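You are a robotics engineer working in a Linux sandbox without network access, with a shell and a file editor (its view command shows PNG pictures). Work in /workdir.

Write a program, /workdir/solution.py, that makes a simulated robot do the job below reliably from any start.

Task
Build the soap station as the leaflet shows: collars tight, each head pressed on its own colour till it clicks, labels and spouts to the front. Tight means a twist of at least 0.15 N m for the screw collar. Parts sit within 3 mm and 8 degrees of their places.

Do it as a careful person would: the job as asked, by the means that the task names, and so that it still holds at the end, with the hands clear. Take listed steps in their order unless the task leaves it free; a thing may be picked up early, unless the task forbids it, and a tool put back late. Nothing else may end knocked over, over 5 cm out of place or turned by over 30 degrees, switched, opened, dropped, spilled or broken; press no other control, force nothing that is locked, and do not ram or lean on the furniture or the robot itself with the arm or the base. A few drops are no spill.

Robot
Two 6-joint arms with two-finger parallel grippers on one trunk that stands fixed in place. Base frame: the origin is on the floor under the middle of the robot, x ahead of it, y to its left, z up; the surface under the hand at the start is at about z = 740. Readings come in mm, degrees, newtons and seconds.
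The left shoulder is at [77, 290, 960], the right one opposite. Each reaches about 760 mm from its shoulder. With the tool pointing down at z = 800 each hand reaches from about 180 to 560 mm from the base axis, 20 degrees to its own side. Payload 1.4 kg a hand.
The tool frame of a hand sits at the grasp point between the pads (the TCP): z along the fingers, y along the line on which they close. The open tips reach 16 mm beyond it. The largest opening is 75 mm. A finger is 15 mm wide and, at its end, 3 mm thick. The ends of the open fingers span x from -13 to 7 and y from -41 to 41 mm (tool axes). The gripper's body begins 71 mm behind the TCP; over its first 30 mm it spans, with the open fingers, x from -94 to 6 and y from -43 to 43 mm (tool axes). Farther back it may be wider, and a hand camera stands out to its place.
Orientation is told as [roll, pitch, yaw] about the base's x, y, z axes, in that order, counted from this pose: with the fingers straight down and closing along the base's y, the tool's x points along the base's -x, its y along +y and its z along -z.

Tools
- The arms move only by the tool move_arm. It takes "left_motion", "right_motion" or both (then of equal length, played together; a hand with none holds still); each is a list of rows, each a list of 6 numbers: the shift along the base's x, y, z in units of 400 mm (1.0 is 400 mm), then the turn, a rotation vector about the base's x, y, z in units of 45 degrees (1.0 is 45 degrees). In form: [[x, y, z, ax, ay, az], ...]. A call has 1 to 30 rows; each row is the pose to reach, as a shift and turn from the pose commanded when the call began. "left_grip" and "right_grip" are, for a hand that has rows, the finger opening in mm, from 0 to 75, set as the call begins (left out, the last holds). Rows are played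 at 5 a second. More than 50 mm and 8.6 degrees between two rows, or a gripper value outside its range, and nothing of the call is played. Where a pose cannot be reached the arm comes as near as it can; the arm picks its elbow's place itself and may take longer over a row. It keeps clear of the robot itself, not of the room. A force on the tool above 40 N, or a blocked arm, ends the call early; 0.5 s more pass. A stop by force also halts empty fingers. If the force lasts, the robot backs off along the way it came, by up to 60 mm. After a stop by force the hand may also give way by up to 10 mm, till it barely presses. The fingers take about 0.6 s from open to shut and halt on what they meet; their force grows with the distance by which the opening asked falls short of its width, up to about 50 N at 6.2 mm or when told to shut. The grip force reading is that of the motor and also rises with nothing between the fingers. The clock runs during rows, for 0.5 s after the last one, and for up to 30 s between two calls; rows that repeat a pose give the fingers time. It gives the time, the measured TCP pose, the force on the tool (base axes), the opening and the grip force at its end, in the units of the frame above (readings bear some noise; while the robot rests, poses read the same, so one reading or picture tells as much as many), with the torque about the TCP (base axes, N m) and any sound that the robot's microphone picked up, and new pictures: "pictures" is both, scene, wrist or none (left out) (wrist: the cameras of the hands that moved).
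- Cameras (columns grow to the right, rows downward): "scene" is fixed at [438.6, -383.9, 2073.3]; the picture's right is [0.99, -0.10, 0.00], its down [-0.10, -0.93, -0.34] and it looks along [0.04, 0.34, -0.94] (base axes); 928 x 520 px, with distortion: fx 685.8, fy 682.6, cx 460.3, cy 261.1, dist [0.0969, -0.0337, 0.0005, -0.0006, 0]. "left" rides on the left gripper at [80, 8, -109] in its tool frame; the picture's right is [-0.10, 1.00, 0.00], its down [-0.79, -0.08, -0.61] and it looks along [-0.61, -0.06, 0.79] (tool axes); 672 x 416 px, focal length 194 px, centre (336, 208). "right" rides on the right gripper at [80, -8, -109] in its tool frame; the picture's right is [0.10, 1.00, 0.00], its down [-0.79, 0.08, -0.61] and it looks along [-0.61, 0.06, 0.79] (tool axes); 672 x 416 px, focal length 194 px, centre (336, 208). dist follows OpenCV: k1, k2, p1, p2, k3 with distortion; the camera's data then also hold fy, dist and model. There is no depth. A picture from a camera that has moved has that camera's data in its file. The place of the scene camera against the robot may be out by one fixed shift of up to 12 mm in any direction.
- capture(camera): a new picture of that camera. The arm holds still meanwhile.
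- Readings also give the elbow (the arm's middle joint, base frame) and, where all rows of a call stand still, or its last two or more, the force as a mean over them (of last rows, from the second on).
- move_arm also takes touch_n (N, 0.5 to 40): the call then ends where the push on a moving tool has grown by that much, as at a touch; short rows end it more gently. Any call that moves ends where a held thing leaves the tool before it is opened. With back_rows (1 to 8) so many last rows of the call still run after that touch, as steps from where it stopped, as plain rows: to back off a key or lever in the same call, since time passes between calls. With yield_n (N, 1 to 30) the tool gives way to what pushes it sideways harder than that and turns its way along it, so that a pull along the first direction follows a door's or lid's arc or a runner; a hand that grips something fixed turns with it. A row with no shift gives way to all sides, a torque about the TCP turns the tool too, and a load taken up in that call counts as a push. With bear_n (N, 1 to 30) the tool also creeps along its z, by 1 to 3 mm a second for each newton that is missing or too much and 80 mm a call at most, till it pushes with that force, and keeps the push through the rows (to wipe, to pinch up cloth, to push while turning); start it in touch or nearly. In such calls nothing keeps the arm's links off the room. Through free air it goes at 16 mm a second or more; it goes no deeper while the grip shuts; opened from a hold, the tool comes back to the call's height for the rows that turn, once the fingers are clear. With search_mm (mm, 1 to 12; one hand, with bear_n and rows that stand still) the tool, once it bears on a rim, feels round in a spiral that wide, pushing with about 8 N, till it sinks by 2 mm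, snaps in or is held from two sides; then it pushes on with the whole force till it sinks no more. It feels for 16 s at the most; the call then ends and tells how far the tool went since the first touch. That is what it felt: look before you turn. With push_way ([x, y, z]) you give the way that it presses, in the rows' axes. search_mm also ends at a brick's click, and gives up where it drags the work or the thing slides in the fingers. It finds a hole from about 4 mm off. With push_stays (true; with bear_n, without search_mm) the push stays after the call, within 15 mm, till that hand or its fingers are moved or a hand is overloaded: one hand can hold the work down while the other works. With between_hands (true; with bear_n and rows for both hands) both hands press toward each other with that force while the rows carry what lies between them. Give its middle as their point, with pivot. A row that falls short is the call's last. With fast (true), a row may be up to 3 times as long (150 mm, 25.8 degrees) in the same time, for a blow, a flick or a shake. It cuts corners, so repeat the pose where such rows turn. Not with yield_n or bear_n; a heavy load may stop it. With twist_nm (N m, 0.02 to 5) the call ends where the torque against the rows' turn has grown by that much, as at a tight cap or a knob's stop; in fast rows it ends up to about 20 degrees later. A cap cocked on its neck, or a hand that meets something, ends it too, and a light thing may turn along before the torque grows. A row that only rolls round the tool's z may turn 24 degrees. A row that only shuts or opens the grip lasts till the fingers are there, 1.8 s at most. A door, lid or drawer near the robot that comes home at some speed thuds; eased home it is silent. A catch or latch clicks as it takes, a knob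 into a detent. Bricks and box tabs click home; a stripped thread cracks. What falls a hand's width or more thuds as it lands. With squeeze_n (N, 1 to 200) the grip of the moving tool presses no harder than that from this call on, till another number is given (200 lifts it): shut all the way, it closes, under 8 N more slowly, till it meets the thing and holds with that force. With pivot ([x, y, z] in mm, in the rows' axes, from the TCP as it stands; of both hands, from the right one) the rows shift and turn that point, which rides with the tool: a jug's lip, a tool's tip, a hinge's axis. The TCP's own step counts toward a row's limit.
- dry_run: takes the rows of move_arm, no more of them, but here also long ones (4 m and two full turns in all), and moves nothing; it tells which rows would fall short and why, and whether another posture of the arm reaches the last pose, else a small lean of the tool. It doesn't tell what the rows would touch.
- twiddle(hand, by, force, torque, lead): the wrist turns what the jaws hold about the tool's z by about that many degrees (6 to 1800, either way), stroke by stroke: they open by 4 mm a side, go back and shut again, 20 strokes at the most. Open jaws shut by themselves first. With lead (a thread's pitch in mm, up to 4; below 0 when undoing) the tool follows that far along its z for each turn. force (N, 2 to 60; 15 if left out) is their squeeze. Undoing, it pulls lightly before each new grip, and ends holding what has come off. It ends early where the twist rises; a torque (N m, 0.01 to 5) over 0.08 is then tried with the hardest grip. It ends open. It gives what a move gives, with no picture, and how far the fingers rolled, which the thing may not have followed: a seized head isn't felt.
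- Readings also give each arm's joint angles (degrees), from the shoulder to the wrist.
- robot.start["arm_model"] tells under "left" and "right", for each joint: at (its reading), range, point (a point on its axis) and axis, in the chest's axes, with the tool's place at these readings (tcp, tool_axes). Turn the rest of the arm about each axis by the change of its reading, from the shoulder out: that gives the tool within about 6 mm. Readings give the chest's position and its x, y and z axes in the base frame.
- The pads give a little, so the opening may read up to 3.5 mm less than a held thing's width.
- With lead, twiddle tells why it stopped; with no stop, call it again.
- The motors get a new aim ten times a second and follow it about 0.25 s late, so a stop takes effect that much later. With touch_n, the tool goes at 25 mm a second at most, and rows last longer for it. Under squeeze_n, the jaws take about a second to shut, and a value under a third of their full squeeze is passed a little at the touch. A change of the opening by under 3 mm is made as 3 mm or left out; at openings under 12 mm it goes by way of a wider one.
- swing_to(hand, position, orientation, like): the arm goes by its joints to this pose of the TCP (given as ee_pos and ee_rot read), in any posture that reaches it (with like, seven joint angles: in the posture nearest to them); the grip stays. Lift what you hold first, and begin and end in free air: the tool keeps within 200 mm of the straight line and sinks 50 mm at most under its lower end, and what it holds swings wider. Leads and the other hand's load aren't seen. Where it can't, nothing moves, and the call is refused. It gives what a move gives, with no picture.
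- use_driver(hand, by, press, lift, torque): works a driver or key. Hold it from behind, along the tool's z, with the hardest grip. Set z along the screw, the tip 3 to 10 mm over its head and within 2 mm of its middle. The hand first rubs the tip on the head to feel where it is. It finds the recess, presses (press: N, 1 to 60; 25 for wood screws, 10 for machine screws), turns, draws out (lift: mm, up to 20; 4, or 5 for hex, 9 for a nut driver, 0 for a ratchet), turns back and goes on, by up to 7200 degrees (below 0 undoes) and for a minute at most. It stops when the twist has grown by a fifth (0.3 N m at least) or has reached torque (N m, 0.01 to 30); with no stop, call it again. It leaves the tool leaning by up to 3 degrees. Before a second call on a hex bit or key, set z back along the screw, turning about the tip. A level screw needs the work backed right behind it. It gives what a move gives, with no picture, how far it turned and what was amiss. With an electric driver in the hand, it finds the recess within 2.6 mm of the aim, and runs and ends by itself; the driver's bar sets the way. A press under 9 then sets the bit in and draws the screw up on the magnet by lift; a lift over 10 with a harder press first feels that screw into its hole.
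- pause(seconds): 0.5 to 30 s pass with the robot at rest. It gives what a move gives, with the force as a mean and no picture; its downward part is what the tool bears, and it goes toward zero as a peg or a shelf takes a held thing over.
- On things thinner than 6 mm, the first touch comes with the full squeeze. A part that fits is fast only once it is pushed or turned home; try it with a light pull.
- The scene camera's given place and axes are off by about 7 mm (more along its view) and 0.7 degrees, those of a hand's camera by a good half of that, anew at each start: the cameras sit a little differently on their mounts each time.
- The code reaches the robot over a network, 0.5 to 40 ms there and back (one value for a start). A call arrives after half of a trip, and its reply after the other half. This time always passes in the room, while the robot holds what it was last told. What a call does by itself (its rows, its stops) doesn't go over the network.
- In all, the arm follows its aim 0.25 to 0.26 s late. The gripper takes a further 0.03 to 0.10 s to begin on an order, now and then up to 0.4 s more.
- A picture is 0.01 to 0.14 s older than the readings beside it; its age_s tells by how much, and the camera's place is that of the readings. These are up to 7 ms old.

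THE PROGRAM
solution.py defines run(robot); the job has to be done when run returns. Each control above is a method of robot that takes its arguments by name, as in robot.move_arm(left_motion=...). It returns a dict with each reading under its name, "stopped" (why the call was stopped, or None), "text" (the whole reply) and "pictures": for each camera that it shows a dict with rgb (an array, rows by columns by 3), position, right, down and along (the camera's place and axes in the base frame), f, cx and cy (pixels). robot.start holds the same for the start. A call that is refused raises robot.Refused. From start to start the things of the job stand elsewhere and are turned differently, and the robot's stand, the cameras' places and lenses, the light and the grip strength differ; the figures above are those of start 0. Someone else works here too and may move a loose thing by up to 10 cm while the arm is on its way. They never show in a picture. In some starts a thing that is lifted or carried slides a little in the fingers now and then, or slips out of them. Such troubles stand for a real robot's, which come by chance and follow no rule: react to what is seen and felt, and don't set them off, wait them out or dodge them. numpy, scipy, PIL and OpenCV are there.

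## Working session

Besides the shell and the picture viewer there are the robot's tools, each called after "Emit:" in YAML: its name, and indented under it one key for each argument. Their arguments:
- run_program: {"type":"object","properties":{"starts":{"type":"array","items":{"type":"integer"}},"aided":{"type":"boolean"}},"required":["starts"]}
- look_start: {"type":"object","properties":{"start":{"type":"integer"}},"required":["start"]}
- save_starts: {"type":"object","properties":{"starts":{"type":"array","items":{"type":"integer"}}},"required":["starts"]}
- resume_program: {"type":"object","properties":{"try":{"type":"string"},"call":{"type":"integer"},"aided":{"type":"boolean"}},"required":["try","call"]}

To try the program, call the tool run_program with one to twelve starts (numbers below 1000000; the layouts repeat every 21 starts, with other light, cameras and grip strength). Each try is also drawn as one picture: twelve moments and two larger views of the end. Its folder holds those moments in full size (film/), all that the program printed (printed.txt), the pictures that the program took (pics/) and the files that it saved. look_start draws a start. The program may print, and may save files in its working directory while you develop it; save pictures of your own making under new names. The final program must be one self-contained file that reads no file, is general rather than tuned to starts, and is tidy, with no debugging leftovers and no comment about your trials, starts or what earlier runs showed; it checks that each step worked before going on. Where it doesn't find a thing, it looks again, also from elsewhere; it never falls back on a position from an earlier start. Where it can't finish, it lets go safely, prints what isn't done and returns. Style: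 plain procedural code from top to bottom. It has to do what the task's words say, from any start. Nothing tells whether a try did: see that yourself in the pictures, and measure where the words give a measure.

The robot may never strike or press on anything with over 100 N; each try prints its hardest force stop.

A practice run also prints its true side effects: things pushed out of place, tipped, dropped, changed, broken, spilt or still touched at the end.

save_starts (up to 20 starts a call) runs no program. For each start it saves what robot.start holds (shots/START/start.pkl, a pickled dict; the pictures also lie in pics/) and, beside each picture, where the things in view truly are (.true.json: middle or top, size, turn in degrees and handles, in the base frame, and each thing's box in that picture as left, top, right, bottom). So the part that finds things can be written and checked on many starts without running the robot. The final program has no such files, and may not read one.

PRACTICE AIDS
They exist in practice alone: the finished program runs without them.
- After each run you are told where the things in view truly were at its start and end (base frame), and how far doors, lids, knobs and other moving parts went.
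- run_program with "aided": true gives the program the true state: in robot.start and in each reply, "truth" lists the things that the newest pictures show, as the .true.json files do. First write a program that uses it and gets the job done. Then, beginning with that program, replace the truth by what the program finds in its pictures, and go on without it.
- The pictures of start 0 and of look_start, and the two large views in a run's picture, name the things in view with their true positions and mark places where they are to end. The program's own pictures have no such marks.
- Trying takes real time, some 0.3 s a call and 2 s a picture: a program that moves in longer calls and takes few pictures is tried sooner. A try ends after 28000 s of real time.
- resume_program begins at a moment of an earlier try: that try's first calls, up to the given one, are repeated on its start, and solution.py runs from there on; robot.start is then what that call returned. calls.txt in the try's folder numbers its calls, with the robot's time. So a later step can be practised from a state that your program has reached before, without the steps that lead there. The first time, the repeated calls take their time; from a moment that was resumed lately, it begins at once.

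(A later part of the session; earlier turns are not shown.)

```bash
cd /workdir; cat src/10_poses.py src/20_shapes.py
```

```text
"""Build the soap station: bottles, locking bar, pump inserts, collars, pump heads.

Lengths are in mm and angles in degrees; a pose is a 4x4 matrix. Things are found by laying
models of their shapes on the hand cameras' pictures. The holder also serves as the gauge by
which the arms' readings are corrected.
"""
import itertools
import math

import cv2
import numpy as np
from scipy import ndimage
from scipy.interpolate import interp1d
from scipy.linalg import block_diag
from scipy.optimize import least_squares
from scipy.spatial import ConvexHull
from scipy.spatial.transform import Rotation

TABLE = 740.0
SIDE = {'left': 1.0, 'right': -1.0}
COLOURS = ('purple', 'orange', 'teal')

JOB = {}      # the robot and its latest reply
ARMS = {}     # for each hand: its errors, its camera's mount, its command, what it holds
THINGS = {}   # for each thing that has been found: its kind, shape and pose


class Trouble(Exception):
    """A step did not work; it may be tried again."""


class Stuck(Exception):
    """The job can't be finished."""


# ---------------------------------------------------------------- poses

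DOWN = np.diag([-1.0, 1.0, -1.0, 1.0])


def shift(x=0.0, y=0.0, z=0.0):
    T = np.eye(4)
    T[:3, 3] = x, y, z
    return T


def turn(axis, angle):
    i, j = {'x': (1, 2), 'y': (2, 0), 'z': (0, 1)}[axis]
    c, s = math.cos(math.radians(angle)), math.sin(math.radians(angle))
    T = np.eye(4)
    T[i, i], T[i, j], T[j, i], T[j, j] = c, -s, s, c
    return T


def inverse(T):
    back = np.eye(4)
    back[:3, :3] = T[:3, :3].T
    back[:3, 3] = -T[:3, :3].T @ T[:3, 3]
    return back


def twist(six):
    """The pose for a rotation vector and a shift."""
    T = shift(*six[3:])
    T[:3, :3] = cv2.Rodrigues(np.radians(np.array(six[:3], float)))[0]
    return T


def untwist(T):
    return np.r_[Rotation.from_matrix(T[:3, :3]).as_rotvec(degrees=True), T[:3, 3]]


def moved(T, points):
    return np.asarray(points, float) @ T[:3, :3].T + T[:3, 3]


def wrapped(angle, period=360.0):
    return (angle + period / 2) % period - period / 2


def heading(T):
    return math.degrees(math.atan2(T[1, 0], T[0, 0]))


def slant(T):
    """How far a pose's z is from upright."""
    return math.degrees(math.acos(np.clip(T[2, 2], -1, 1)))


def upright(T, z):
    return shift(T[0, 3], T[1, 3], z) @ turn('z', heading(T))


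def raised(T, by):
    return shift(z=by) @ T


def apart(A, B):
    return float(np.linalg.norm(A[:3, 3] - B[:3, 3]))


def aim(point, yaw, lean=0.0, tilt=0.0):
    """A tool pose. Lean tips the fingers away from the camera, tilt along their closing line."""
    return shift(*point) @ turn('z', yaw) @ turn('y', -lean) @ turn('x', tilt) @ DOWN


def spread(sigmas, frame=np.eye(4)):
    """The covariance of a small twist, given its deviations in a frame with this pose."""
    R, (x, y, z) = frame[:3, :3], frame[:3, 3]
    lever = np.radians(np.array([[0, -z, y], [z, 0, -x], [-y, x, 0]]))
    carry = np.block([[R, np.zeros((3, 3))], [lever @ R, R]])
    return carry @ np.diag(np.square(sigmas)) @ carry.T


# ---------------------------------------------------------------- the arms' geometry

JOINTS_LOW = np.array([-148, -88, 14, -88, 2, -118.0])
JOINTS_HIGH = np.array([173, 118, 175, 88, 178, 118.0])
UPPER_ARM, FOREARM = 264.0, math.hypot(245, 60)


def shoulder(hand):
    return shift(60, 300 * SIDE[hand], 960)


def forward(hand, q):
    """The tool's pose, from the shoulder, for six joint angles."""
    s = SIDE[hand]
    return (turn('z', -s * q[0]) @ shift(20) @ turn('y', q[1]) @ shift(z=UPPER_ARM) @ turn('y', q[2] - 90)
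            @ shift(245, 0, 60) @ turn('y', q[3]) @ shift(74) @ turn('z', s * (q[4] - 90))
            @ turn('x', -s * q[5]) @ shift(166.3, 0, -44) @ turn('y', 90))


def backward(hand, T):
    """The joint angles for a tool pose given from the shoulder, and the reach left over."""
    s = SIDE[hand]
    wrist = T[:3, 3] - T[:3, :3] @ (44, 0, 166.3)
    azimuth = math.degrees(math.atan2(wrist[1], wrist[0]))
    local = turn('z', -azimuth) @ T
    yaw = math.degrees(math.asin(max(-1.0, min(1.0, local[1, 2]))))
    pitch = math.atan2(-local[2, 2], local[0, 2])
    out = math.hypot(wrist[0], wrist[1]) - 20 - 74 * math.cos(pitch)
    up = wrist[2] + 74 * math.sin(pitch)
    span = math.hypot(out, up)
    bend = math.acos(max(-1.0, min(1.0, (span ** 2 - UPPER_ARM ** 2 - FOREARM ** 2) / (2 * UPPER_ARM * FOREARM))))
    lift = math.atan2(out, up) - math.atan2(FOREARM * math.sin(bend), UPPER_ARM + FOREARM * math.cos(bend))
    lift, elbow, pitch = map(math.degrees, (lift, bend + math.atan2(60, 245), pitch))
    rest = turn('z', -yaw) @ turn('y', -pitch) @ local
    roll = math.degrees(math.atan2(rest[2, 1], rest[1, 1]))
    q = np.array([-s * azimuth, lift, elbow, pitch - lift - elbow + 90, 90 + s * yaw, -s * roll])
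    return q, UPPER_ARM + FOREARM - span


def true_pose(hand, q, errors):
    """Where the tool truly is. The errors are those of the joints, the shoulder and the tool."""
    return shoulder(hand) @ twist(errors[6:12]) @ forward(hand, q + errors[:6]) @ twist(errors[12:])


def set_errors(hand, errors):
    ARMS[hand].update(errors=errors, from_room=inverse(shoulder(hand) @ twist(errors[6:12])),
                      from_tool=inverse(twist(errors[12:])))


def joints_for(hand, T):
    """The joint readings at which the tool truly has this pose, and the reach left over."""
    arm = ARMS[hand]
    q, spare = backward(hand, arm['from_room'] @ T @ arm['from_tool'])
    return q - arm['errors'][:6], spare


def leeway(hand, T):
    """How well a pose is within the arm's range, as read and in truth: the least margin, in mm or degrees."""
    q, spare = joints_for(hand, T)
    true_q, true_spare = backward(hand, inverse(shoulder(hand)) @ T)
    return min(spare, true_spare + 4, (q - JOINTS_LOW).min(), (JOINTS_HIGH - q).min(),
               (true_q - JOINTS_LOW)[3:].min() + 1, (JOINTS_HIGH - true_q)[3:].min() + 1)


def read_pose(hand):
    reply = JOB['reply']
    roll, pitch, yaw = reply[hand + '_ee_rot']
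    return aim(reply[hand + '_ee_pos'], yaw, -pitch, roll)


def read_joints(hand):
    return backward(hand, inverse(shoulder(hand)) @ read_pose(hand))[0]


def tool(hand):
    return true_pose(hand, read_joints(hand), ARMS[hand]['errors'])
# ---------------------------------------------------------------- shapes

FLOOR = 12.0          # the holder's floor above the table
PITCH = 75.0          # from one pocket to the next
NECK_TOP = 118.0      # above a bottle's foot
BAR_HOLE = 14.3
BAR_SEAT = 102.0      # the posts' shoulders above the table


def solid(corners, paint, step=3.0, holes=()):
    """A convex solid with points along its edges and the normals of the faces that meet there.

    Holes, as (x, radius), go right through it along z.
    """
    corners = np.array(corners, float)
    hull = ConvexHull(corners)
    samples = []
    for face, (triangle, neighbours) in enumerate(zip(hull.simplices, hull.neighbors)):
        for k, other in enumerate(neighbours):
            first, second = hull.equations[face, :3], hull.equations[other, :3]
            if other > face and first @ second < 0.9999:
                a, b = corners[np.delete(triangle, k)]
                length = np.linalg.norm(b - a)
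                count = max(1, round(length / step))
                samples += [np.r_[a + (b - a) * (i + 0.5) / count, (b - a) / length, first, second, length / count]
                            for i in range(count)]
    for (x, radius), (z, up) in itertools.product(holes, ((corners[:, 2].min(), -1), (corners[:, 2].max(), 1))):
        count = round(radius * 5)
        for c, s in ((math.cos(a), math.sin(a)) for a in np.arange(count) * 2 * math.pi / count):
            samples.append(np.r_[x + radius * c, radius * s, z, -s, c, 0, 0, 0, up, -c, -s, 0, 2 * math.pi / 5])
    samples = np.array(samples)
    middle = (corners.min(0) + corners.max(0)) / 2
    return dict(paint=paint, holes=holes, corners=corners[hull.vertices], planes=np.unique(hull.equations.round(6), axis=0),
                middle=middle, radius=np.linalg.norm(corners - middle, axis=1).max(), points=samples[:, :3],
                tangents=samples[:, 3:6], first=samples[:, 6:9], second=samples[:, 9:12], lengths=samples[:, 12])


def box(xs, ys, zs, paint):
    return solid(list(itertools.product(xs, ys, zs)), paint)


def lathe(profile, paint, x=0.0, y=0.0, sides=20):
    """A round solid from (radius, height) pairs."""
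    widen = 2 / (1 + math.cos(math.pi / sides))
    return solid([(x + widen * r * math.cos(a), y + widen * r * math.sin(a), z) for r, z in profile
                  for a in np.arange(sides) * 2 * math.pi / sides], paint, 2.0)


def disc(radius, z, paint, x=0.0):
    return lathe([(radius, z), (radius, z + 0.1)], paint, x)


def holder_shape():
    """The front, with the name plates, is towards -y."""
    shape = [box((-136.5, 136.5), (-42.8, 42.8), (FLOOR - 0.3, FLOOR), 'steel')]
    wall = [(25.2, FLOOR), (29.5, FLOOR), (29.5, FLOOR + 24.1), (25.2, FLOOR + 21.6)]
    for x, colour in zip((-PITCH, 0, PITCH), COLOURS):
        for yaw in (0, 90, 180, 270):
            shape.append(solid(moved(shift(x) @ turn('z', yaw), [(u, s * u, z) for u, z in wall for s in (-1, 1)]),
                               'black'))
        shape.append(box((x - 23.3, x + 23.3), (-29.8, -29.5), (FLOOR + 1.5, FLOOR + 18), colour))
    for x in (-122, 122):
        shape.append(lathe([(7, FLOOR), (7, BAR_SEAT)], 'post', x))
        shape.append(lathe([(4, BAR_SEAT), (4, 116.3), (2, 118.3)], 'post', x))
    return shape


def bottle_shape(colour):
    """The label is towards -y."""
    corner = [(20.7 + 3 * math.cos(a) - inset, 20.7 + 3 * math.sin(a) - inset, z) for a in np.radians([0, 45, 90])
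              for z, inset in ((0, 1.5), (2, 0), (87.5, 0), (89.5, 1.5))]
    return [solid(np.vstack([moved(turn('z', yaw), corner) for yaw in (0, 90, 180, 270)]), colour),
            lathe([(12, 89.5), (12, NECK_TOP + 0.3)], colour), disc(8.5, NECK_TOP + 0.3, 'hole'),
            box((-19.5, 19.5), (-23.9, -23.7), (33, 77), 'label')]


def insert_shape():
    """Heights count from the underside of the flange."""
    return [lathe([(11.9, 0), (11.9, 2)], 'white'), lathe([(6.35, 2), (6.35, 18)], 'white'),
            lathe([(3.25, 18), (3.25, 31.4)], 'white'), lathe([(2.7, -31), (7, -26.5), (7, 0)], 'white'),
            lathe([(2.7, -95), (2.7, -31)], 'white')]


def collar_shape():
    return [lathe([(16.5, 0), (16.5, 17), (15.7, 18)], 'chrome'), disc(15.7, 18, 'mirror'), disc(7.3, 18.1, 'bore')]


def head_shape(colour):
    """The spout is towards -y."""
    return [lathe([(11.1, 0.2), (11.1, 10.2)], colour), lathe([(13.2, 10.2), (13.2, 16.5), (12.2, 17.5)], colour),
            box((-3.8, 3.8), (-39.7, 0), (12.4, 16.7), colour)]


def bar_shape():
    return [solid(list(itertools.product((-135, 135), (-20.8, 20.8), (0, 10.9))), 'black',
                  holes=[(x, BAR_HOLE) for x in (-PITCH, 0, PITCH)])]


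def rest_shape():
    return [box((-106, 106), (-6, 6), (0, 12), 'wood')] + [box((x - 6, x + 6), (-30, 30), (0, 12), 'wood')
                                                           for x in (-100, 100)]


def block_shape():
    return [box((-90, 90), (-27.5, 27.5), (0, 100), 'wood')]


def leaflet_shape():
    """It leans back, towards +y, from its lower edge."""
    return [box((-210, 210), (0, 30), (0, 3), 'paper'),
            solid([(x, y, z) for x in (-210, 210) for y, z in ((0, 0), (135, 265), (135, 0))], 'label', 9)]


def stand_shape():
    return [box((-62, 163), (-433, 433), (790, 858), 'black')]


# The room that each kind takes up, as upright prisms with rounded corners:
# x, y, half length, half width, corner radius, bottom, top.
BULK = dict(
    holder=[(0, 0, 137, 43, 0, 0, FLOOR), (0, 0, 105, 30, 0, 0, 37),
            (-122, 0, 7, 7, 7, 0, BAR_SEAT), (122, 0, 7, 7, 7, 0, BAR_SEAT),
            (-122, 0, 4, 4, 4, 0, 119), (122, 0, 4, 4, 4, 0, 119)],
    bottle=[(0, 0, 24, 24, 3, 0, 89.5), (0, 0, 12, 12, 12, 0, NECK_TOP)],
    bar=[(0, 0, 135, 21, 0, 0, 11)],
    rest=[(0, 0, 106, 6, 0, 0, 12), (-100, 0, 6, 30, 0, 0, 12), (100, 0, 6, 30, 0, 0, 12)],
    block=[(0, 0, 90, 27.5, 0, 0, 100)],
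    leaflet=[(0, z / 2 + 50, 220, 60, 0, z, z + 45) for z in range(0, 270, 45)],
    stand=[(50, 0, 112, 432, 0, 790, 858), (60, 300, 50, 50, 50, 850, 1010), (60, -300, 50, 50, 50, 850, 1010)],
    insert=[(0, 0, 12, 12, 12, 0, 2), (0, 0, 6.5, 6.5, 6.5, -95, 18.5), (0, 0, 3.5, 3.5, 3.5, 0, 31.5)],
    collar=[(0, 0, 16.5, 16.5, 16.5, 0, 18)],
    head=[(0, 0, 13.5, 13.5, 13.5, 0, 18), (0, -20, 4, 20, 0, 12, 17)])

# A finger from its tip back, as (z, least x, thickness); its flat side is at x = 7.5.
FINGER = ((17, -7, 2.5), (-13, -28, 6.5), (-54, -88, 24), (-71, -92, 24))

# The fingers' outlines as the left hand's camera sees them, in the tool's axes with the jaws shut.
FINGER_OUTLINES = {
    -1: [(-27.2, -23.7, -61.7), (7.3, -23.9, -61.6), (7.6, -23.5, -54), (7.6, -6.4, -13.4), (7.3, -2.1, 11.6),
         (5.5, -1.4, 18.5), (-6.7, -0.3, 15.2), (-50.7, -2.7, -34.6)],
    1: [(-42, 1, -25.2), (-7.1, -0.7, 14.6), (3.6, 0.1, 18), (6.7, 1.4, 14.3), (7.4, 6, -13.5),
        (7.1, 21.6, -50.1), (4.6, 23.5, -68.5), (-37.3, 24.8, -67.5)]}


def finger_shape(side, grown=0.0):
    return [solid([(x, side * y, z + grown) for z, back, thick in pair for x in (back - grown, 7.5 + grown)
                   for y in (-grown, thick + grown)], 'hand') for pair in zip(FINGER, FINGER[1:])]


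def corners_of(shape):
    return np.vstack([piece['corners'] for piece in shape])


def skin(shape, step):
    """Points all over the solids of a shape, about a step apart."""
    points = []
    for piece in shape:
        for a, b, c in piece['corners'][ConvexHull(piece['corners']).simplices]:
            n = int(max(np.linalg.norm(b - a), np.linalg.norm(c - a), np.linalg.norm(c - b)) / step * 2) + 1
            points += [a + (b - a) * i / n + (c - a) * j / n for i in range(n + 1) for j in range(n + 1 - i)]
    points = np.vstack([corners_of(shape), points])
    return points[np.unique(np.round(points / step), axis=0, return_index=True)[1]]


PALM = [box((-94, 8), (-45, 45), (-101, -66), 'hand'), lathe([(31, -240), (31, -101)], 'hand', -44, 0, 10)]
FINGER_MASKS = {side: finger_shape(side, 1.2) for side in (-1, 1)}
FINGER_SKINS = {side: np.vstack([skin(finger_shape(side)[:1], 4), skin(finger_shape(side)[1:], 9)]) for side in (-1, 1)}
PALM_SKINS = {hand: skin(PALM + [box((-15, 75), (3 * s, 13 * s), (-131, -117), 'hand'),
                                 box((73, 100), (-5 * s, 21 * s), (-131, -103), 'hand')], 13)
              for hand, s in SIDE.items()}


def add_thing(name, kind, pose=None, colour=None):
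    """Note a thing. Its pose is None while it is not known. It may sit on a base; its seat is its pose there."""
    shapes = dict(holder=holder_shape, bottle=bottle_shape, bar=bar_shape, rest=rest_shape, block=block_shape,
                  insert=insert_shape, collar=collar_shape, head=head_shape, leaflet=leaflet_shape, stand=stand_shape)
    shape = shapes[kind](colour) if colour else shapes[kind]()
    size = np.linalg.norm(corners_of(shape), axis=1).max()
    THINGS[name] = dict(name=name, kind=kind, colour=colour, shape=shape, size=size, pose=pose, last=pose,
                        skin=skin(shape, 9), hand=None, base=None, seat=None, seen=False, votes=0, tried=[])
    return THINGS[name]


def group(base):
    """A thing and all that sits on it, each with its pose on the base."""
    return [(base, np.eye(4))] + [(thing, thing['seat']) for thing in THINGS.values() if thing['base'] == base['name']]


def set_pose(base, pose):
    for thing, seat in group(base):
        thing['pose'] = None if pose is None else pose @ seat
        thing['last'] = thing['last'] if pose is None else thing['pose']


def set_seat(thing, base, seat):
    thing.update(base=base['name'], seat=seat)
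    set_pose(base, base['pose'])
```

```bash
cd /workdir; cat src/30_fit.py src/40_find.py
```

```text
# ---------------------------------------------------------------- laying shapes on pictures

# Brightness, red less green, and yellow less blue, all relative to the table top.
PAINTS = dict(table=(1, 0, 0), steel=(0.85, 0.04, -0.2), post=(0.9, 0.03, -0.13), black=(0.15, 0, -0.03),
              purple=(0.38, 0.28, -0.18), orange=(0.58, 0.43, 0.56), teal=(0.45, -0.43, -0.33), wood=(0.6, 0.2, 0.3),
              white=(0.95, 0, -0.15), label=(1, 0, -0.1), paper=(1, 0, -0.12), hand=(0.15, 0, 0), hole=(0.1, 0, 0),
              chrome=(0.8, 0, -0.1), mirror=(0.7, 0, -0.1), bore=(0.15, 0, 0))
CHANGEABLE = ('post', 'white', 'chrome', 'mirror', 'bore')   # may look lighter or darker than their surroundings
TONE_WEIGHTS = np.array([1, 2, 2.0])


def project(view, points):
    """Pixels for points in the camera's axes."""
    return points[..., :2] / np.maximum(points[..., 2:], 1e-3) * view['f'] + view['centre']


def rays(view, pixels):
    return np.c_[(pixels - view['centre']) / view['f'], np.ones(len(pixels))]


def sample(image, pixels):
    pixels = pixels.astype(np.float32)
    return cv2.remap(image, pixels[..., 0], pixels[..., 1], cv2.INTER_LINEAR, borderMode=cv2.BORDER_REPLICATE)


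def tones_of(rgb):
    """The picture in the tones of PAINTS. The table is the bright, yellowish bulk of its upper half."""
    some = rgb[2:len(rgb) // 2, 2::4].reshape(-1, 3).astype(np.float32)
    some = some[some.sum(1) >= np.median(some.sum(1))]
    yellow = (some[:, 0] + some[:, 1]) / 2 / (some[:, 2] + 1)
    low, high = np.percentile(yellow, (40, 85))
    c = rgb / np.maximum(np.median(some[(yellow >= low) & (yellow <= high)], axis=0), 1)
    return np.dstack([c.mean(2), c[..., 0] - c[..., 1], (c[..., 0] + c[..., 1]) / 2 - c[..., 2]]).astype(np.float32)


def make_view(hand, picture):
    """A picture with the readings and the holding that go with it."""
    return dict(hand=hand, tones=tones_of(picture['rgb']), f=picture['f'],
                centre=np.array([picture['cx'], picture['cy']]) - 0.5, joints=read_joints(hand),
                opening=JOB['reply'][hand + '_opening'], held=ARMS[hand]['held'], grasp=ARMS[hand]['grasp'])


def camera(view):
    arm = ARMS[view['hand']]
    return true_pose(view['hand'], view['joints'], arm['errors']) @ arm['mount']


def hand_pieces(view):
    """The solids of the hand, each with its pose in the camera's axes."""
    T = inverse(ARMS[view['hand']]['mount'])
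    return [(T, piece) for piece in PALM] + [(T @ shift(y=side * view['opening'] / 2), piece)
                                             for side in (-1, 1) for piece in FINGER_MASKS[side]]


def surroundings(view, without=()):
    """The solids of the hand and of the known things, each with its pose in the camera's axes."""
    pieces, from_room = hand_pieces(view), inverse(camera(view))
    for name, thing in THINGS.items():
        if name in without:
            continue
        if name == view['held']:
            T = inverse(view['grasp'] @ ARMS[view['hand']]['mount'])
        elif thing['hand'] is None and thing['pose'] is not None:
            T = from_room @ thing['pose']
        else:
            continue
        pieces += [(T, piece) for piece in thing['shape']]
    return pieces


def cast(directions, pieces):
    """For each ray: the depth and the number of the first piece that it meets, or -1."""
    depth, hit = np.full(len(directions), np.inf), np.full(len(directions), -1)
    units = directions / np.linalg.norm(directions, axis=1, keepdims=True)
    for number, (T, piece) in enumerate(pieces):
        middle = moved(T, piece['middle'])
        near = np.flatnonzero(middle @ middle - (units @ middle) ** 2 < piece['radius'] ** 2)
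        if len(near):
            normals = piece['planes'][:, :3] @ T[:3, :3].T
            slope = directions[near] @ normals.T + 1e-12
            at = (normals @ T[:3, 3] - piece['planes'][:, 3]) / slope
            enter, leave = np.where(slope < 0, at, 0).max(1), np.where(slope > 0, at, np.inf).min(1)
            first = (enter < leave) & (enter > 0) & (enter < depth[near])
            for x, radius in piece['holes']:
                ends = [moved(inverse(T), directions[near] * np.minimum(t, 1e4)[:, None]) for t in (enter, leave)]
                first &= np.maximum(*(np.hypot(end[:, 0] - x, end[:, 1]) for end in ends)) > radius
            depth[near[first]], hit[near[first]] = enter[first], number
    return depth, hit


def across(view, points, tangents):
    """Pixels of points on edges, the edges' normals in the picture, and pixels per mm along them."""
    pixels = project(view, points)
    along = (project(view, points + 0.1 * tangents) - pixels) * 10
    scale = np.linalg.norm(along, axis=1) + 1e-9
    return pixels, np.c_[along[:, 1], -along[:, 0]] / scale[:, None], scale


def in_picture(view, points, border=4):
    pixels = project(view, points)
    height, width = view['tones'].shape[:2]
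    return (points[..., 2] > 15) & (np.abs(pixels - (width / 2, height / 2)) < (width / 2 - border, height / 2 - border)).all(-1)


def outline(view, own, others):
    """Points on the visible outlines of the own pieces, with the paints on both sides."""
    found = []
    for number, (T, piece) in enumerate(own):
        sight = inverse(T)[:3, 3] - piece['points']
        rim = ((sight * piece['first']).sum(1) > 0) != ((sight * piece['second']).sum(1) > 0)
        found.append(np.c_[moved(T, piece['points'][rim]), piece['tangents'][rim] @ T[:3, :3].T,
                           (piece['first'] + piece['second'])[rim] @ T[:3, :3].T, piece['lengths'][rim],
                           np.full(rim.sum(), number)])
    found = np.vstack(found)
    found = found[in_picture(view, found[:, :3])]
    points, outward, numbers = found[:, :3], found[:, 6:9], found[:, 10].astype(int)
    pixels, normals, scale = across(view, points, found[:, 3:6])
    normals *= np.sign(((project(view, points + 0.1 * outward) - pixels) * normals).sum(1))[:, None]
    pieces = own + others
    depth, hit = cast(rays(view, np.vstack([pixels + k * normals for k in (0, -0.7, 0.7, 2)])), pieces)
    paints = np.array([piece['paint'] for _, piece in pieces] + ['table'])
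    _, inner, outer, beyond = paints[hit.reshape(4, -1)]
    clear = ((depth[:len(points)] > points[:, 2] - 0.5) & (inner == paints[numbers]) & (outer != inner)
             & (beyond == outer) & (outer != 'hand'))
    edges = dict(points=points, pixels=pixels, normals=normals, inner=inner, outer=outer,
                 weights=np.minimum(found[:, 9] * scale / 3, 1))
    return {key: value[clear] for key, value in edges.items()}


def steps(edges, change):
    """How well changes of tone, several for each edge point, match the paints there; 1 is a fair match."""
    due = np.array([np.subtract(PAINTS[b], PAINTS[a]) for a, b in zip(edges['inner'], edges['outer'])]) * TONE_WEIGHTS
    size = np.linalg.norm(due, axis=1, keepdims=True) + 1e-6
    signed = np.einsum('nsc,nc->ns', change, due / size * TONE_WEIGHTS) / (0.22 * size + 0.03)
    either = np.isin(edges['inner'], CHANGEABLE) & ~np.isin(edges['outer'], ('black', 'hole'))
    return np.where(either[:, None], np.linalg.norm(change * (1, 1.5, 1.5), axis=2) / 0.11, signed)


def crossings(view, edges, reach):
    """Where along each edge point's normal the picture has a matching edge, and how clearly."""
    offsets = np.arange(-reach - 1.5, reach + 1.6, 0.5)
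    normals = edges['normals']
    line = edges['pixels'][:, None] + offsets[None, :, None] * normals[:, None]
    beside = np.c_[-normals[:, 1], normals[:, 0]][:, None]
    tones = sum(sample(view['tones'], line + k * beside) for k in (-1, 0, 1)) / 3
    match = steps(edges, tones[:, 4:] - tones[:, :-4])
    before, here, after = match[:, :-2], match[:, 1:-1], match[:, 2:]
    peak = (here > before) & (here >= after) & (here > 0)
    at = offsets[3:-3] + np.where(peak, 0.25 * (after - before) / np.where(peak, 2 * here - before - after, 1), 0)
    return at, np.where(peak, 1 - 1 / (1 + np.abs(here) ** 3), 0)


def best_slide(view, edges, reach):
    """The shift of the whole outline, in pixels, at which it matches the picture best."""
    smooth = cv2.GaussianBlur(view['tones'], (0, 0), 1.0)
    slides = np.mgrid[-reach:reach + 0.1:1.5, -reach:reach + 0.1:1.5].reshape(2, -1).T
    outer, inner = (sample(smooth, (edges['pixels'] + k * edges['normals'])[:, None] + slides) for k in (1.5, -1.5))
    return slides[(edges['weights'] @ np.clip(steps(edges, outer - inner), -0.5, 2)).argmax()]


def fit(view, guess, trace, prior, reach=6, slide=0):
    """Adjust a pose in the camera's axes until the outline that trace gives for it lies on the picture's edges.

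    Gives the pose, the information on it, the doubt that is left, the share of the outline that was
    found, and its length. A seventh unknown takes up how much blur and sharpening widen the outline.
    """
    T, stiffness, change = guess, np.linalg.inv(block_diag(prior, 0.25 ** 2)), np.zeros(7)
    stages = [(reach, (reach / 1.5, reach / 2, reach / 3, reach / 4)), (4, (2, 1.5, 1.2, 1)), (2, (1, 0.8, 0.7, 0.6))]
    for span, widths in ([(slide, ())] if slide else []) + stages:
        edges = trace(T)
        weights, normals = edges['weights'], edges['normals']
        if weights.sum() < 5:
            return dict(pose=guess, information=np.zeros((6, 6)), doubt=prior, share=0.0, length=0.0)
        local = moved(inverse(T), edges['points'])
        slopes = np.stack([((project(view, moved(T @ twist(d), local)) - edges['pixels']) * normals).sum(1) * 100
                           for d in np.eye(6) * 0.01] + [np.ones(len(local))], 1)
        pull, change[:6] = stiffness[:, :6] @ untwist(inverse(guess) @ T), 0
        if widths:
            at, clearness = crossings(view, edges, span)
        else:
            weighted = slopes.T * weights / 4
            change = np.linalg.solve(weighted @ slopes + stiffness, weighted @ normals @ best_slide(view, edges, span) - pull)
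        for width in np.repeat(widths, 2):
            votes = clearness * np.exp(-0.5 * ((at - (slopes @ change)[:, None]) / width) ** 2)
            total = votes.sum(1)
            weighted = slopes.T * (weights * total / (total + 0.1)) / (2 * width ** 2)
            change = np.linalg.solve(weighted @ slopes + stiffness, weighted @ ((votes * at).sum(1) / (total + 1e-9)) - pull)
        T = T @ twist(change[:6])
    doubt = np.linalg.inv(weighted @ slopes + stiffness)[:6, :6]
    return dict(pose=T, information=np.linalg.inv(doubt) - stiffness[:6, :6], doubt=doubt, length=float(weights.sum()),
                share=float(weights @ np.minimum(total, 1) / weights.sum()))


def fit_things(view, members, guess, doubt, slide=0, sway=(0.15, 0.4)):
    """Fit a rigid group of (thing, pose in the group) in the room; sway is the doubt about the camera's pose."""
    eye = camera(view)
    guess = inverse(eye) @ guess
    others = surroundings(view, [thing['name'] for thing, _ in members])

    def trace(T):
        return outline(view, [(T @ place, piece) for thing, place in members for piece in thing['shape']], others)

    result = fit(view, guess, trace, doubt + spread(np.repeat(sway, 3), inverse(guess)), slide=slide)
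    return dict(result, in_camera=result['pose'], pose=eye @ result['pose'])


def fit_thing(view, thing, doubt, guess=None, **options):
    return fit_things(view, [(thing, np.eye(4))], thing['pose'] if guess is None else guess, doubt, **options)


# ---------------------------------------------------------------- calibration

def finger_edges(view, T):
    """Points on the outlines of the fingers, for a pose of the tool in the camera's axes."""
    s, points, tangents = SIDE[view['hand']], [], []
    for side, chain in FINGER_OUTLINES.items():
        chain = (np.array(chain) + (0, side * view['opening'] / 2, 0)) * (1, s, 1)
        for a, b in zip(chain, chain[1:]):
            length = np.linalg.norm(b - a)
            count = max(1, int(length / 3))
            points += [a + (b - a) * (i + 0.5) / count for i in range(count)]
            tangents += [(b - a) / length * s] * count
    points = moved(T, points)
    pixels, normals, _ = across(view, points, np.array(tangents) @ T[:3, :3].T)
    return dict(points=points, pixels=pixels, normals=normals, weights=np.ones(len(points)),
                inner=np.full(len(points), 'hand'), outer=np.full(len(points), 'table'))


def calibrate_mount(hand, views):
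    """Find how the camera sits on the hand. The fingers stand out in the mean of several pictures."""
    view = dict(views[-1], tones=np.mean([v['tones'] for v in views], axis=0))
    mount = ARMS[hand]['mount']
    result = fit(view, inverse(mount), lambda T: finger_edges(view, T), spread((0.4, 0.4, 0.4, 3, 3, 5), mount), 20)
    if result['share'] < 0.5:
        raise Trouble(f'the {hand} camera does not show its fingers')
    ARMS[hand]['mount'] = inverse(result['pose'])


ERROR_SIZES = np.array([1, 1, 1, 3, 3, 3, 0.7, 0.7, 0.7, 25, 25, 8, 0.2, 0.2, 0.2, 2, 2, 3])
MID_RANGE = np.array([0, 35, 75, 65, 90, 0.0])   # in this posture the fingertips are within a few mm of their reading


def calibrate_arms(sightings):
    """Find the arms' errors and the holder's pose from (view, fit of the holder) pairs."""
    start = THINGS['holder']['pose']
    scatter = spread((0.1, 0.1, 0.1, 0.4, 0.4, 0.4))
    roots = [np.linalg.cholesky(np.linalg.inv(np.linalg.inv(result['information'] + np.eye(6) * 1e-3) + scatter)).T
             for _, result in sightings]

    def unpack(x):
        return dict(left=x[:18], right=x[18:36]), start @ twist((0, 0, x[36], x[37], x[38], 0))

    def misfit(x):
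        errors, holder = unpack(x)
        terms = [x[:36] / np.tile(ERROR_SIZES, 2), x[36:] / 100]
        terms += [(true_pose(hand, MID_RANGE, errors[hand]) - shoulder(hand) @ forward(hand, MID_RANGE))[:3, 3] / 3
                  for hand in SIDE]
        for (view, result), root in zip(sightings, roots):
            eye = true_pose(view['hand'], view['joints'], errors[view['hand']]) @ ARMS[view['hand']]['mount']
            terms.append(root @ untwist(inverse(eye @ result['in_camera']) @ holder))
        return np.concatenate(terms)

    first = np.r_[ARMS['left']['errors'], ARMS['right']['errors'], 0, 0, 0]
    errors, THINGS['holder']['pose'] = unpack(least_squares(misfit, first, loss='soft_l1', f_scale=2, ftol=1e-4).x)
    for hand in SIDE:
        set_errors(hand, errors[hand])
# ---------------------------------------------------------------- finding things

# For each paint: the least and the most of brightness, of redness and of yellowness.
TINTS = dict(table=((0.62, -0.08, -0.05), (2, 0.08, 0.17)), black=((0, -0.15, -0.25), (0.33, 0.15, 0.2)),
             purple=((0, 0.17, -1), (2, 2, 0.12)), orange=((0, 0.35, 0.52), (2, 2, 3)), teal=((0, -2, -2), (2, -0.18, -0.04)),
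             wood=((0.28, 0.12, 0.2), (2, 0.35, 0.5)), label=((0.5, -0.13, -0.2), (2, 0.13, 0.12)),
             paper=((0.5, -0.1, -0.3), (2, 0.1, -0.045)), white=((0.6, -0.1, -0.3), (2, 0.1, -0.045)),
             bore=((0, -0.15, -0.25), (0.42, 0.22, 0.4)))
CELL = 4.0
PLAN = np.stack(np.meshgrid(np.arange(120, 920, CELL), np.arange(-700, 701, CELL), indexing='ij'), -1)
SYMMETRY = dict(holder=180, bottle=90, bar=180, block=180, collar=1)

# How each kind may rest above the table, the usual way first. The bar lies on its rest, the table or the bottles.
RESTS = dict(bar=[shift(z=12), shift(), shift(z=FLOOR + NECK_TOP - 5)],
             bottle=[shift(), shift(-45, 0, 24) @ turn('y', 90)],
             insert=[shift(z=12) @ turn('y', 84.5)],
             collar=[shift()],
             head=[shift(), shift(z=17.7) @ turn('y', 180)])


def painted(view, paint):
    """Which pixels may show this paint. Chrome is whatever does not look like the table."""
    if paint in ('chrome', 'mirror'):
        return 1 - painted(view, 'table')
    tones = view['tones']
    return cv2.inRange(np.dstack([tones[..., 0], tones[..., 1:] / (tones[..., :1] + 0.1)]), *TINTS[paint]) / np.float32(255)


def uncovered(view):
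    """Which pixels show neither the hand nor a known thing."""
    mask = np.ones(view['tones'].shape[:2], np.uint8)
    for T, piece in surroundings(view):
        corners = moved(T, piece['corners'])
        if corners[:, 2].max() > 15:
            corners[:, 2] = np.maximum(corners[:, 2], 5)
            cv2.fillConvexPoly(mask, cv2.convexHull(project(view, corners).round().astype(np.int32)), 0)
    return cv2.erode(mask, np.ones((5, 5))).astype(np.float32)


def evidence(views, plan, slices):
    """For each (paint, height), a map over the plan with the share of the views that show the paint there."""
    sums = np.zeros((len(slices), *plan.shape[:2], 2), np.float32)
    for view in views:
        free, from_room = uncovered(view), inverse(camera(view))
        layers = {paint: np.dstack([painted(view, paint) * free, free]) for paint in {paint for paint, _ in slices}}
        level = (plan @ from_room[:3, :2].T + from_room[:3, 3]).astype(np.float32)
        for total, (paint, z) in zip(sums, slices):
            points = level + np.float32((TABLE + z) * from_room[:3, 2])
            pixels = points[..., :2] / np.maximum(points[..., 2:], 1) * np.float32(view['f']) + np.float32(view['centre'])
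            weight = np.minimum(1, (1.3 * view['f']) ** 2 / np.einsum('ijk,ijk->ij', points, points)) * (points[..., 2] > 15)
            total += cv2.remap(layers[paint], pixels, None, cv2.INTER_LINEAR) * weight[..., None]
    return sums[..., 0] / (sums[..., 1] + 0.15)


def stencils(thing, rest):
    """Level cuts through a resting thing, as (paint, height): weights that add up to 1 on it and -1 round it."""
    half = int(np.linalg.norm(moved(rest, corners_of(thing['shape']))[:, :2], axis=1).max() / CELL) + 6
    x, y = np.mgrid[-half:half + 1, -half:half + 1] * CELL
    cuts = {}
    for member, seat in (item for item in group(thing) if item[0] is thing or item[0]['kind'] == 'bottle'):
        paint = member['colour'] or ('black' if member['kind'] == 'holder' else member['shape'][0]['paint'])
        pieces = [piece for piece in member['shape'] if piece['paint'] == paint]
        heights = moved(rest @ seat, corners_of(pieces))[:, 2]
        for z in heights.min() + np.ptp(heights) * np.array((0.15, 0.5, 0.83)):
            points = moved(inverse(rest @ seat), np.dstack([x, y, np.full(x.shape, z)]))
            inside = np.any([(points @ p['planes'][:, :3].T + p['planes'][:, 3]).max(-1) < 1 for p in pieces], axis=0)
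            away = ndimage.distance_transform_edt(~inside) * CELL
            cuts[paint, z] = inside, (away > 5) & (away < 17)
    if thing['kind'] == 'collar' and slant(rest) < 45:
        bore, ring = np.hypot(x, y) < 5, np.abs(np.hypot(x, y) - 12) < 3
        cuts = {(paint, z): cuts[paint, z], ('bore', 18): (bore, ring), ('label', 18): (ring, bore)}
    if thing['kind'] == 'leaflet':
        front, ends = (np.abs(x) < 210) & (np.abs(y + 20) < 16), (np.abs(np.abs(x) - 225) < 10) & (np.abs(y) < 16)
        cuts = {(paint, 2): (inside, front | ends), ('table', 2): (front | ends, inside)}
    return {key: np.float32(on / on.sum() - off / off.sum()) for key, (on, off) in cuts.items() if on.any()}


def candidates(thing, views, rest, count, centre=(450, 0), reach=900):
    """The best few (score, pose) for a thing that rests in this way within reach of a point; 1 is the top score."""
    cuts = stencils(thing, rest)
    near = np.abs(PLAN - centre) < reach + thing['size']
    plan = PLAN[near[:, 0, 0]][:, near[0, :, 1]]
    maps = evidence(views, plan, list(cuts))
    allowed = (np.linalg.norm(plan - centre, axis=2) < reach) & (np.hypot(plan[..., 0] - 60, np.abs(plan[..., 1]) - 300) < 850)
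    period = SYMMETRY.get(thing['kind'], 360) if slant(rest) < 45 and len(cuts) <= 3 else 360
    found = []
    for yaw in range(0, period, 4 if thing['size'] > 130 else 10):
        score = 1
        for chart, cut in zip(maps, cuts.values()):
            turned = cv2.warpAffine(cut, cv2.getRotationMatrix2D((len(cut) // 2,) * 2, yaw, 1), cut.shape)
            score = score * np.maximum(cv2.filter2D(chart, -1, turned), 0.02) ** (1 / len(cuts))
        peaks = np.argwhere((score == cv2.dilate(score, np.ones((5, 5)))) & allowed & (score > 0.1))
        found += [(float(score[i, j]), plan[i, j], yaw) for i, j in peaks]
    best, gap = [], min(30, 0.6 * thing['size'])
    for score, place, yaw in sorted(found, key=lambda item: -item[0]):
        if len(best) < count and all(math.dist(place, p) > gap or abs(wrapped(yaw - a, period)) > 25 for _, p, a in best):
            best.append((score, place, yaw))
    return [(score, shift(*place, TABLE) @ turn('z', yaw) @ rest) for score, place, yaw in best]


def clearest(views, thing, pose, count):
    """The views that show most of a thing's outline at this pose."""
    def length(view):
        T = inverse(camera(view)) @ pose
        if not in_picture(view, T[:3, 3], -40):
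            return 0
        return outline(view, [(T, piece) for piece in thing['shape']], hand_pieces(view))['weights'].sum()
    return [view for seen, view in sorted(zip(map(length, views), views), key=lambda item: -item[0])[:count] if seen > 8]


def refined(views, thing, pose, doubt):
    """Fit a thing that rests on the table to several views. Gives its pose and the share of its outline found."""
    found, length = 0.0, 1e-6
    for number, view in enumerate(views + views[:1]):
        result = fit_things(view, group(thing), pose, doubt, slide=0 if number else 9, sway=(0.2, 1))
        pose, doubt = result['pose'], result['doubt'] + on_table(pose, 0.5, 0.5)
        found, length = found + result['share'] * result['length'], length + result['length']
    return pose, found / length


def on_table(pose, place, yaw):
    """The doubt about a thing that can only shift and turn on the table."""
    return spread((0.05, 0.05, yaw, place, place, 0.3), inverse(pose) @ shift(*pose[:3, 3]))


def turned_like(pose, other):
    """A pose, or the same turned round, whichever is more like another."""
    return pose @ turn('z', 180 * round((heading(other) - heading(pose)) / 180))


def find(thing, views, ways=1, **region):
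    """Search the views for a thing on the table, in its first few ways of resting. Tells whether it was found."""
    set_pose(thing, None)
    found = []
    for rest in RESTS.get(thing['kind'], [shift()])[:ways]:
        for score, guess in candidates(thing, views, rest, 8 if thing['kind'] == 'collar' else 3, **region):
            if thing['kind'] in ('holder', 'block') and thing['last'] is not None:
                guess = turned_like(guess, thing['last'])
            perched = rest[2, 3] > BAR_SEAT
            doubt = on_table(guess, 6, 12) + spread((8, 4, 0, 0, 0, 8)) * perched
            pose, share = refined(clearest(views, thing, guess, 3), thing, guess, doubt)
            if share > 0.35 and (score > 0.2 or thing['kind'] == 'holder'):
                found.append((score * share, pose if perched else upright(pose @ inverse(rest), TABLE) @ rest))
    if found:
        set_pose(thing, max(found, key=lambda item: item[0])[1])
        thing['votes'] = 0
        if thing['kind'] == 'bar' and abs(thing['pose'][2, 3] - TABLE - 12) < 1:
            add_thing('rest', 'rest', upright(thing['pose'], TABLE))
    return bool(found)


def looks_bare(view, thing):
    """Whether a view shows mostly table where a thing should be."""
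    T = inverse(camera(view)) @ thing['pose']
    points = moved(T, thing['skin'])
    pixels = project(view, points[in_picture(view, points)])
    hit = cast(rays(view, pixels), [(T, piece) for piece in thing['shape']] + surroundings(view, [thing['name']]))[1]
    own = (hit >= 0) & (hit < len(thing['shape']))
    return own.any() and sample(painted(view, 'table'), pixels[None, own]).mean() > 0.4


def ends_amiss(view, pose):
    """Over how many mm the bar begins or ends elsewhere than at this pose; a shift along itself hardly shows at its edges."""
    places = np.array([(x, y, 11) for x in range(-174, 175, 4) for y in (-16, 16)])
    points = moved(inverse(camera(view)) @ pose, places)
    pixels = project(view, points)
    free = in_picture(view, points) & (cast(rays(view, pixels), surroundings(view, ['bar', 'rest']))[1] < 0)
    table, black = (sample(painted(view, paint), pixels[None])[0] for paint in ('table', 'black'))
    return 2 * np.where(np.abs(places[:, 0]) < 135, table, black)[free].sum()


def tally(view, thing, T, paints):
    """How many pixels would show these paints on a thing's front, for a pose in the camera's axes, and how many do."""
    corners = corners_of(piece for piece in thing['shape'] if piece['paint'] in paints)
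    sight = inverse(T)[:3, 3] - corners.mean(0)
    pixels = project(view, moved(T, corners)[in_picture(view, moved(T, corners), -60)])
    counts = np.zeros(2)
    if len(pixels) and -sight[1] > 0.3 * np.linalg.norm(sight):
        low, high = np.clip([pixels.min(0), pixels.max(0) + 1], 0, view['tones'].shape[1::-1]).astype(int)
        step = max(1, round(math.sqrt(np.prod(high - low) / 900)))
        rows, columns = np.mgrid[low[1]:high[1]:step, low[0]:high[0]:step].reshape(2, -1)
        own = [(T, piece) for piece in thing['shape']]
        hit = cast(rays(view, np.c_[columns, rows]), own + surroundings(view, [thing['name']]))[1]
        for number, piece in enumerate(thing['shape']):
            if piece['paint'] in paints:
                shown = painted(view, piece['paint'])[rows, columns][hit == number]
                counts += step ** 2 * np.array([len(shown), shown.sum()])
    return counts


def front_votes(thing, view):
    """For each turn that leaves a bottle's or the holder's outline as it is: how much a view speaks for it."""
    paints, par = (COLOURS, 0.15) if thing['kind'] == 'holder' else (['label'], 0.2)
    result = fit_thing(view, thing, on_table(thing['pose'], 1, 1), slide=15, sway=(0.5, 3))
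    due, seen = np.transpose([tally(view, thing, result['in_camera'] @ turn('z', yaw), paints)
                              for yaw in range(0, 360, SYMMETRY[thing['kind']])])
    return (seen / par - due) / (due + 150) * (result['share'] > 0.3)


def find_front(thing, views):
    """Turn a bottle's or the holder's pose so that its label or name plates are most likely in front."""
    votes = thing['votes'] + sum(front_votes(thing, view) for view in views)
    set_pose(thing, thing['pose'] @ turn('z', votes.argmax() * SYMMETRY[thing['kind']]))
    thing['votes'] = np.roll(votes, -votes.argmax())


def front_in_doubt(thing):
    return thing['kind'] in ('holder', 'bottle') and thing['votes'][0] < thing['votes'][1:].max() + 0.5
```

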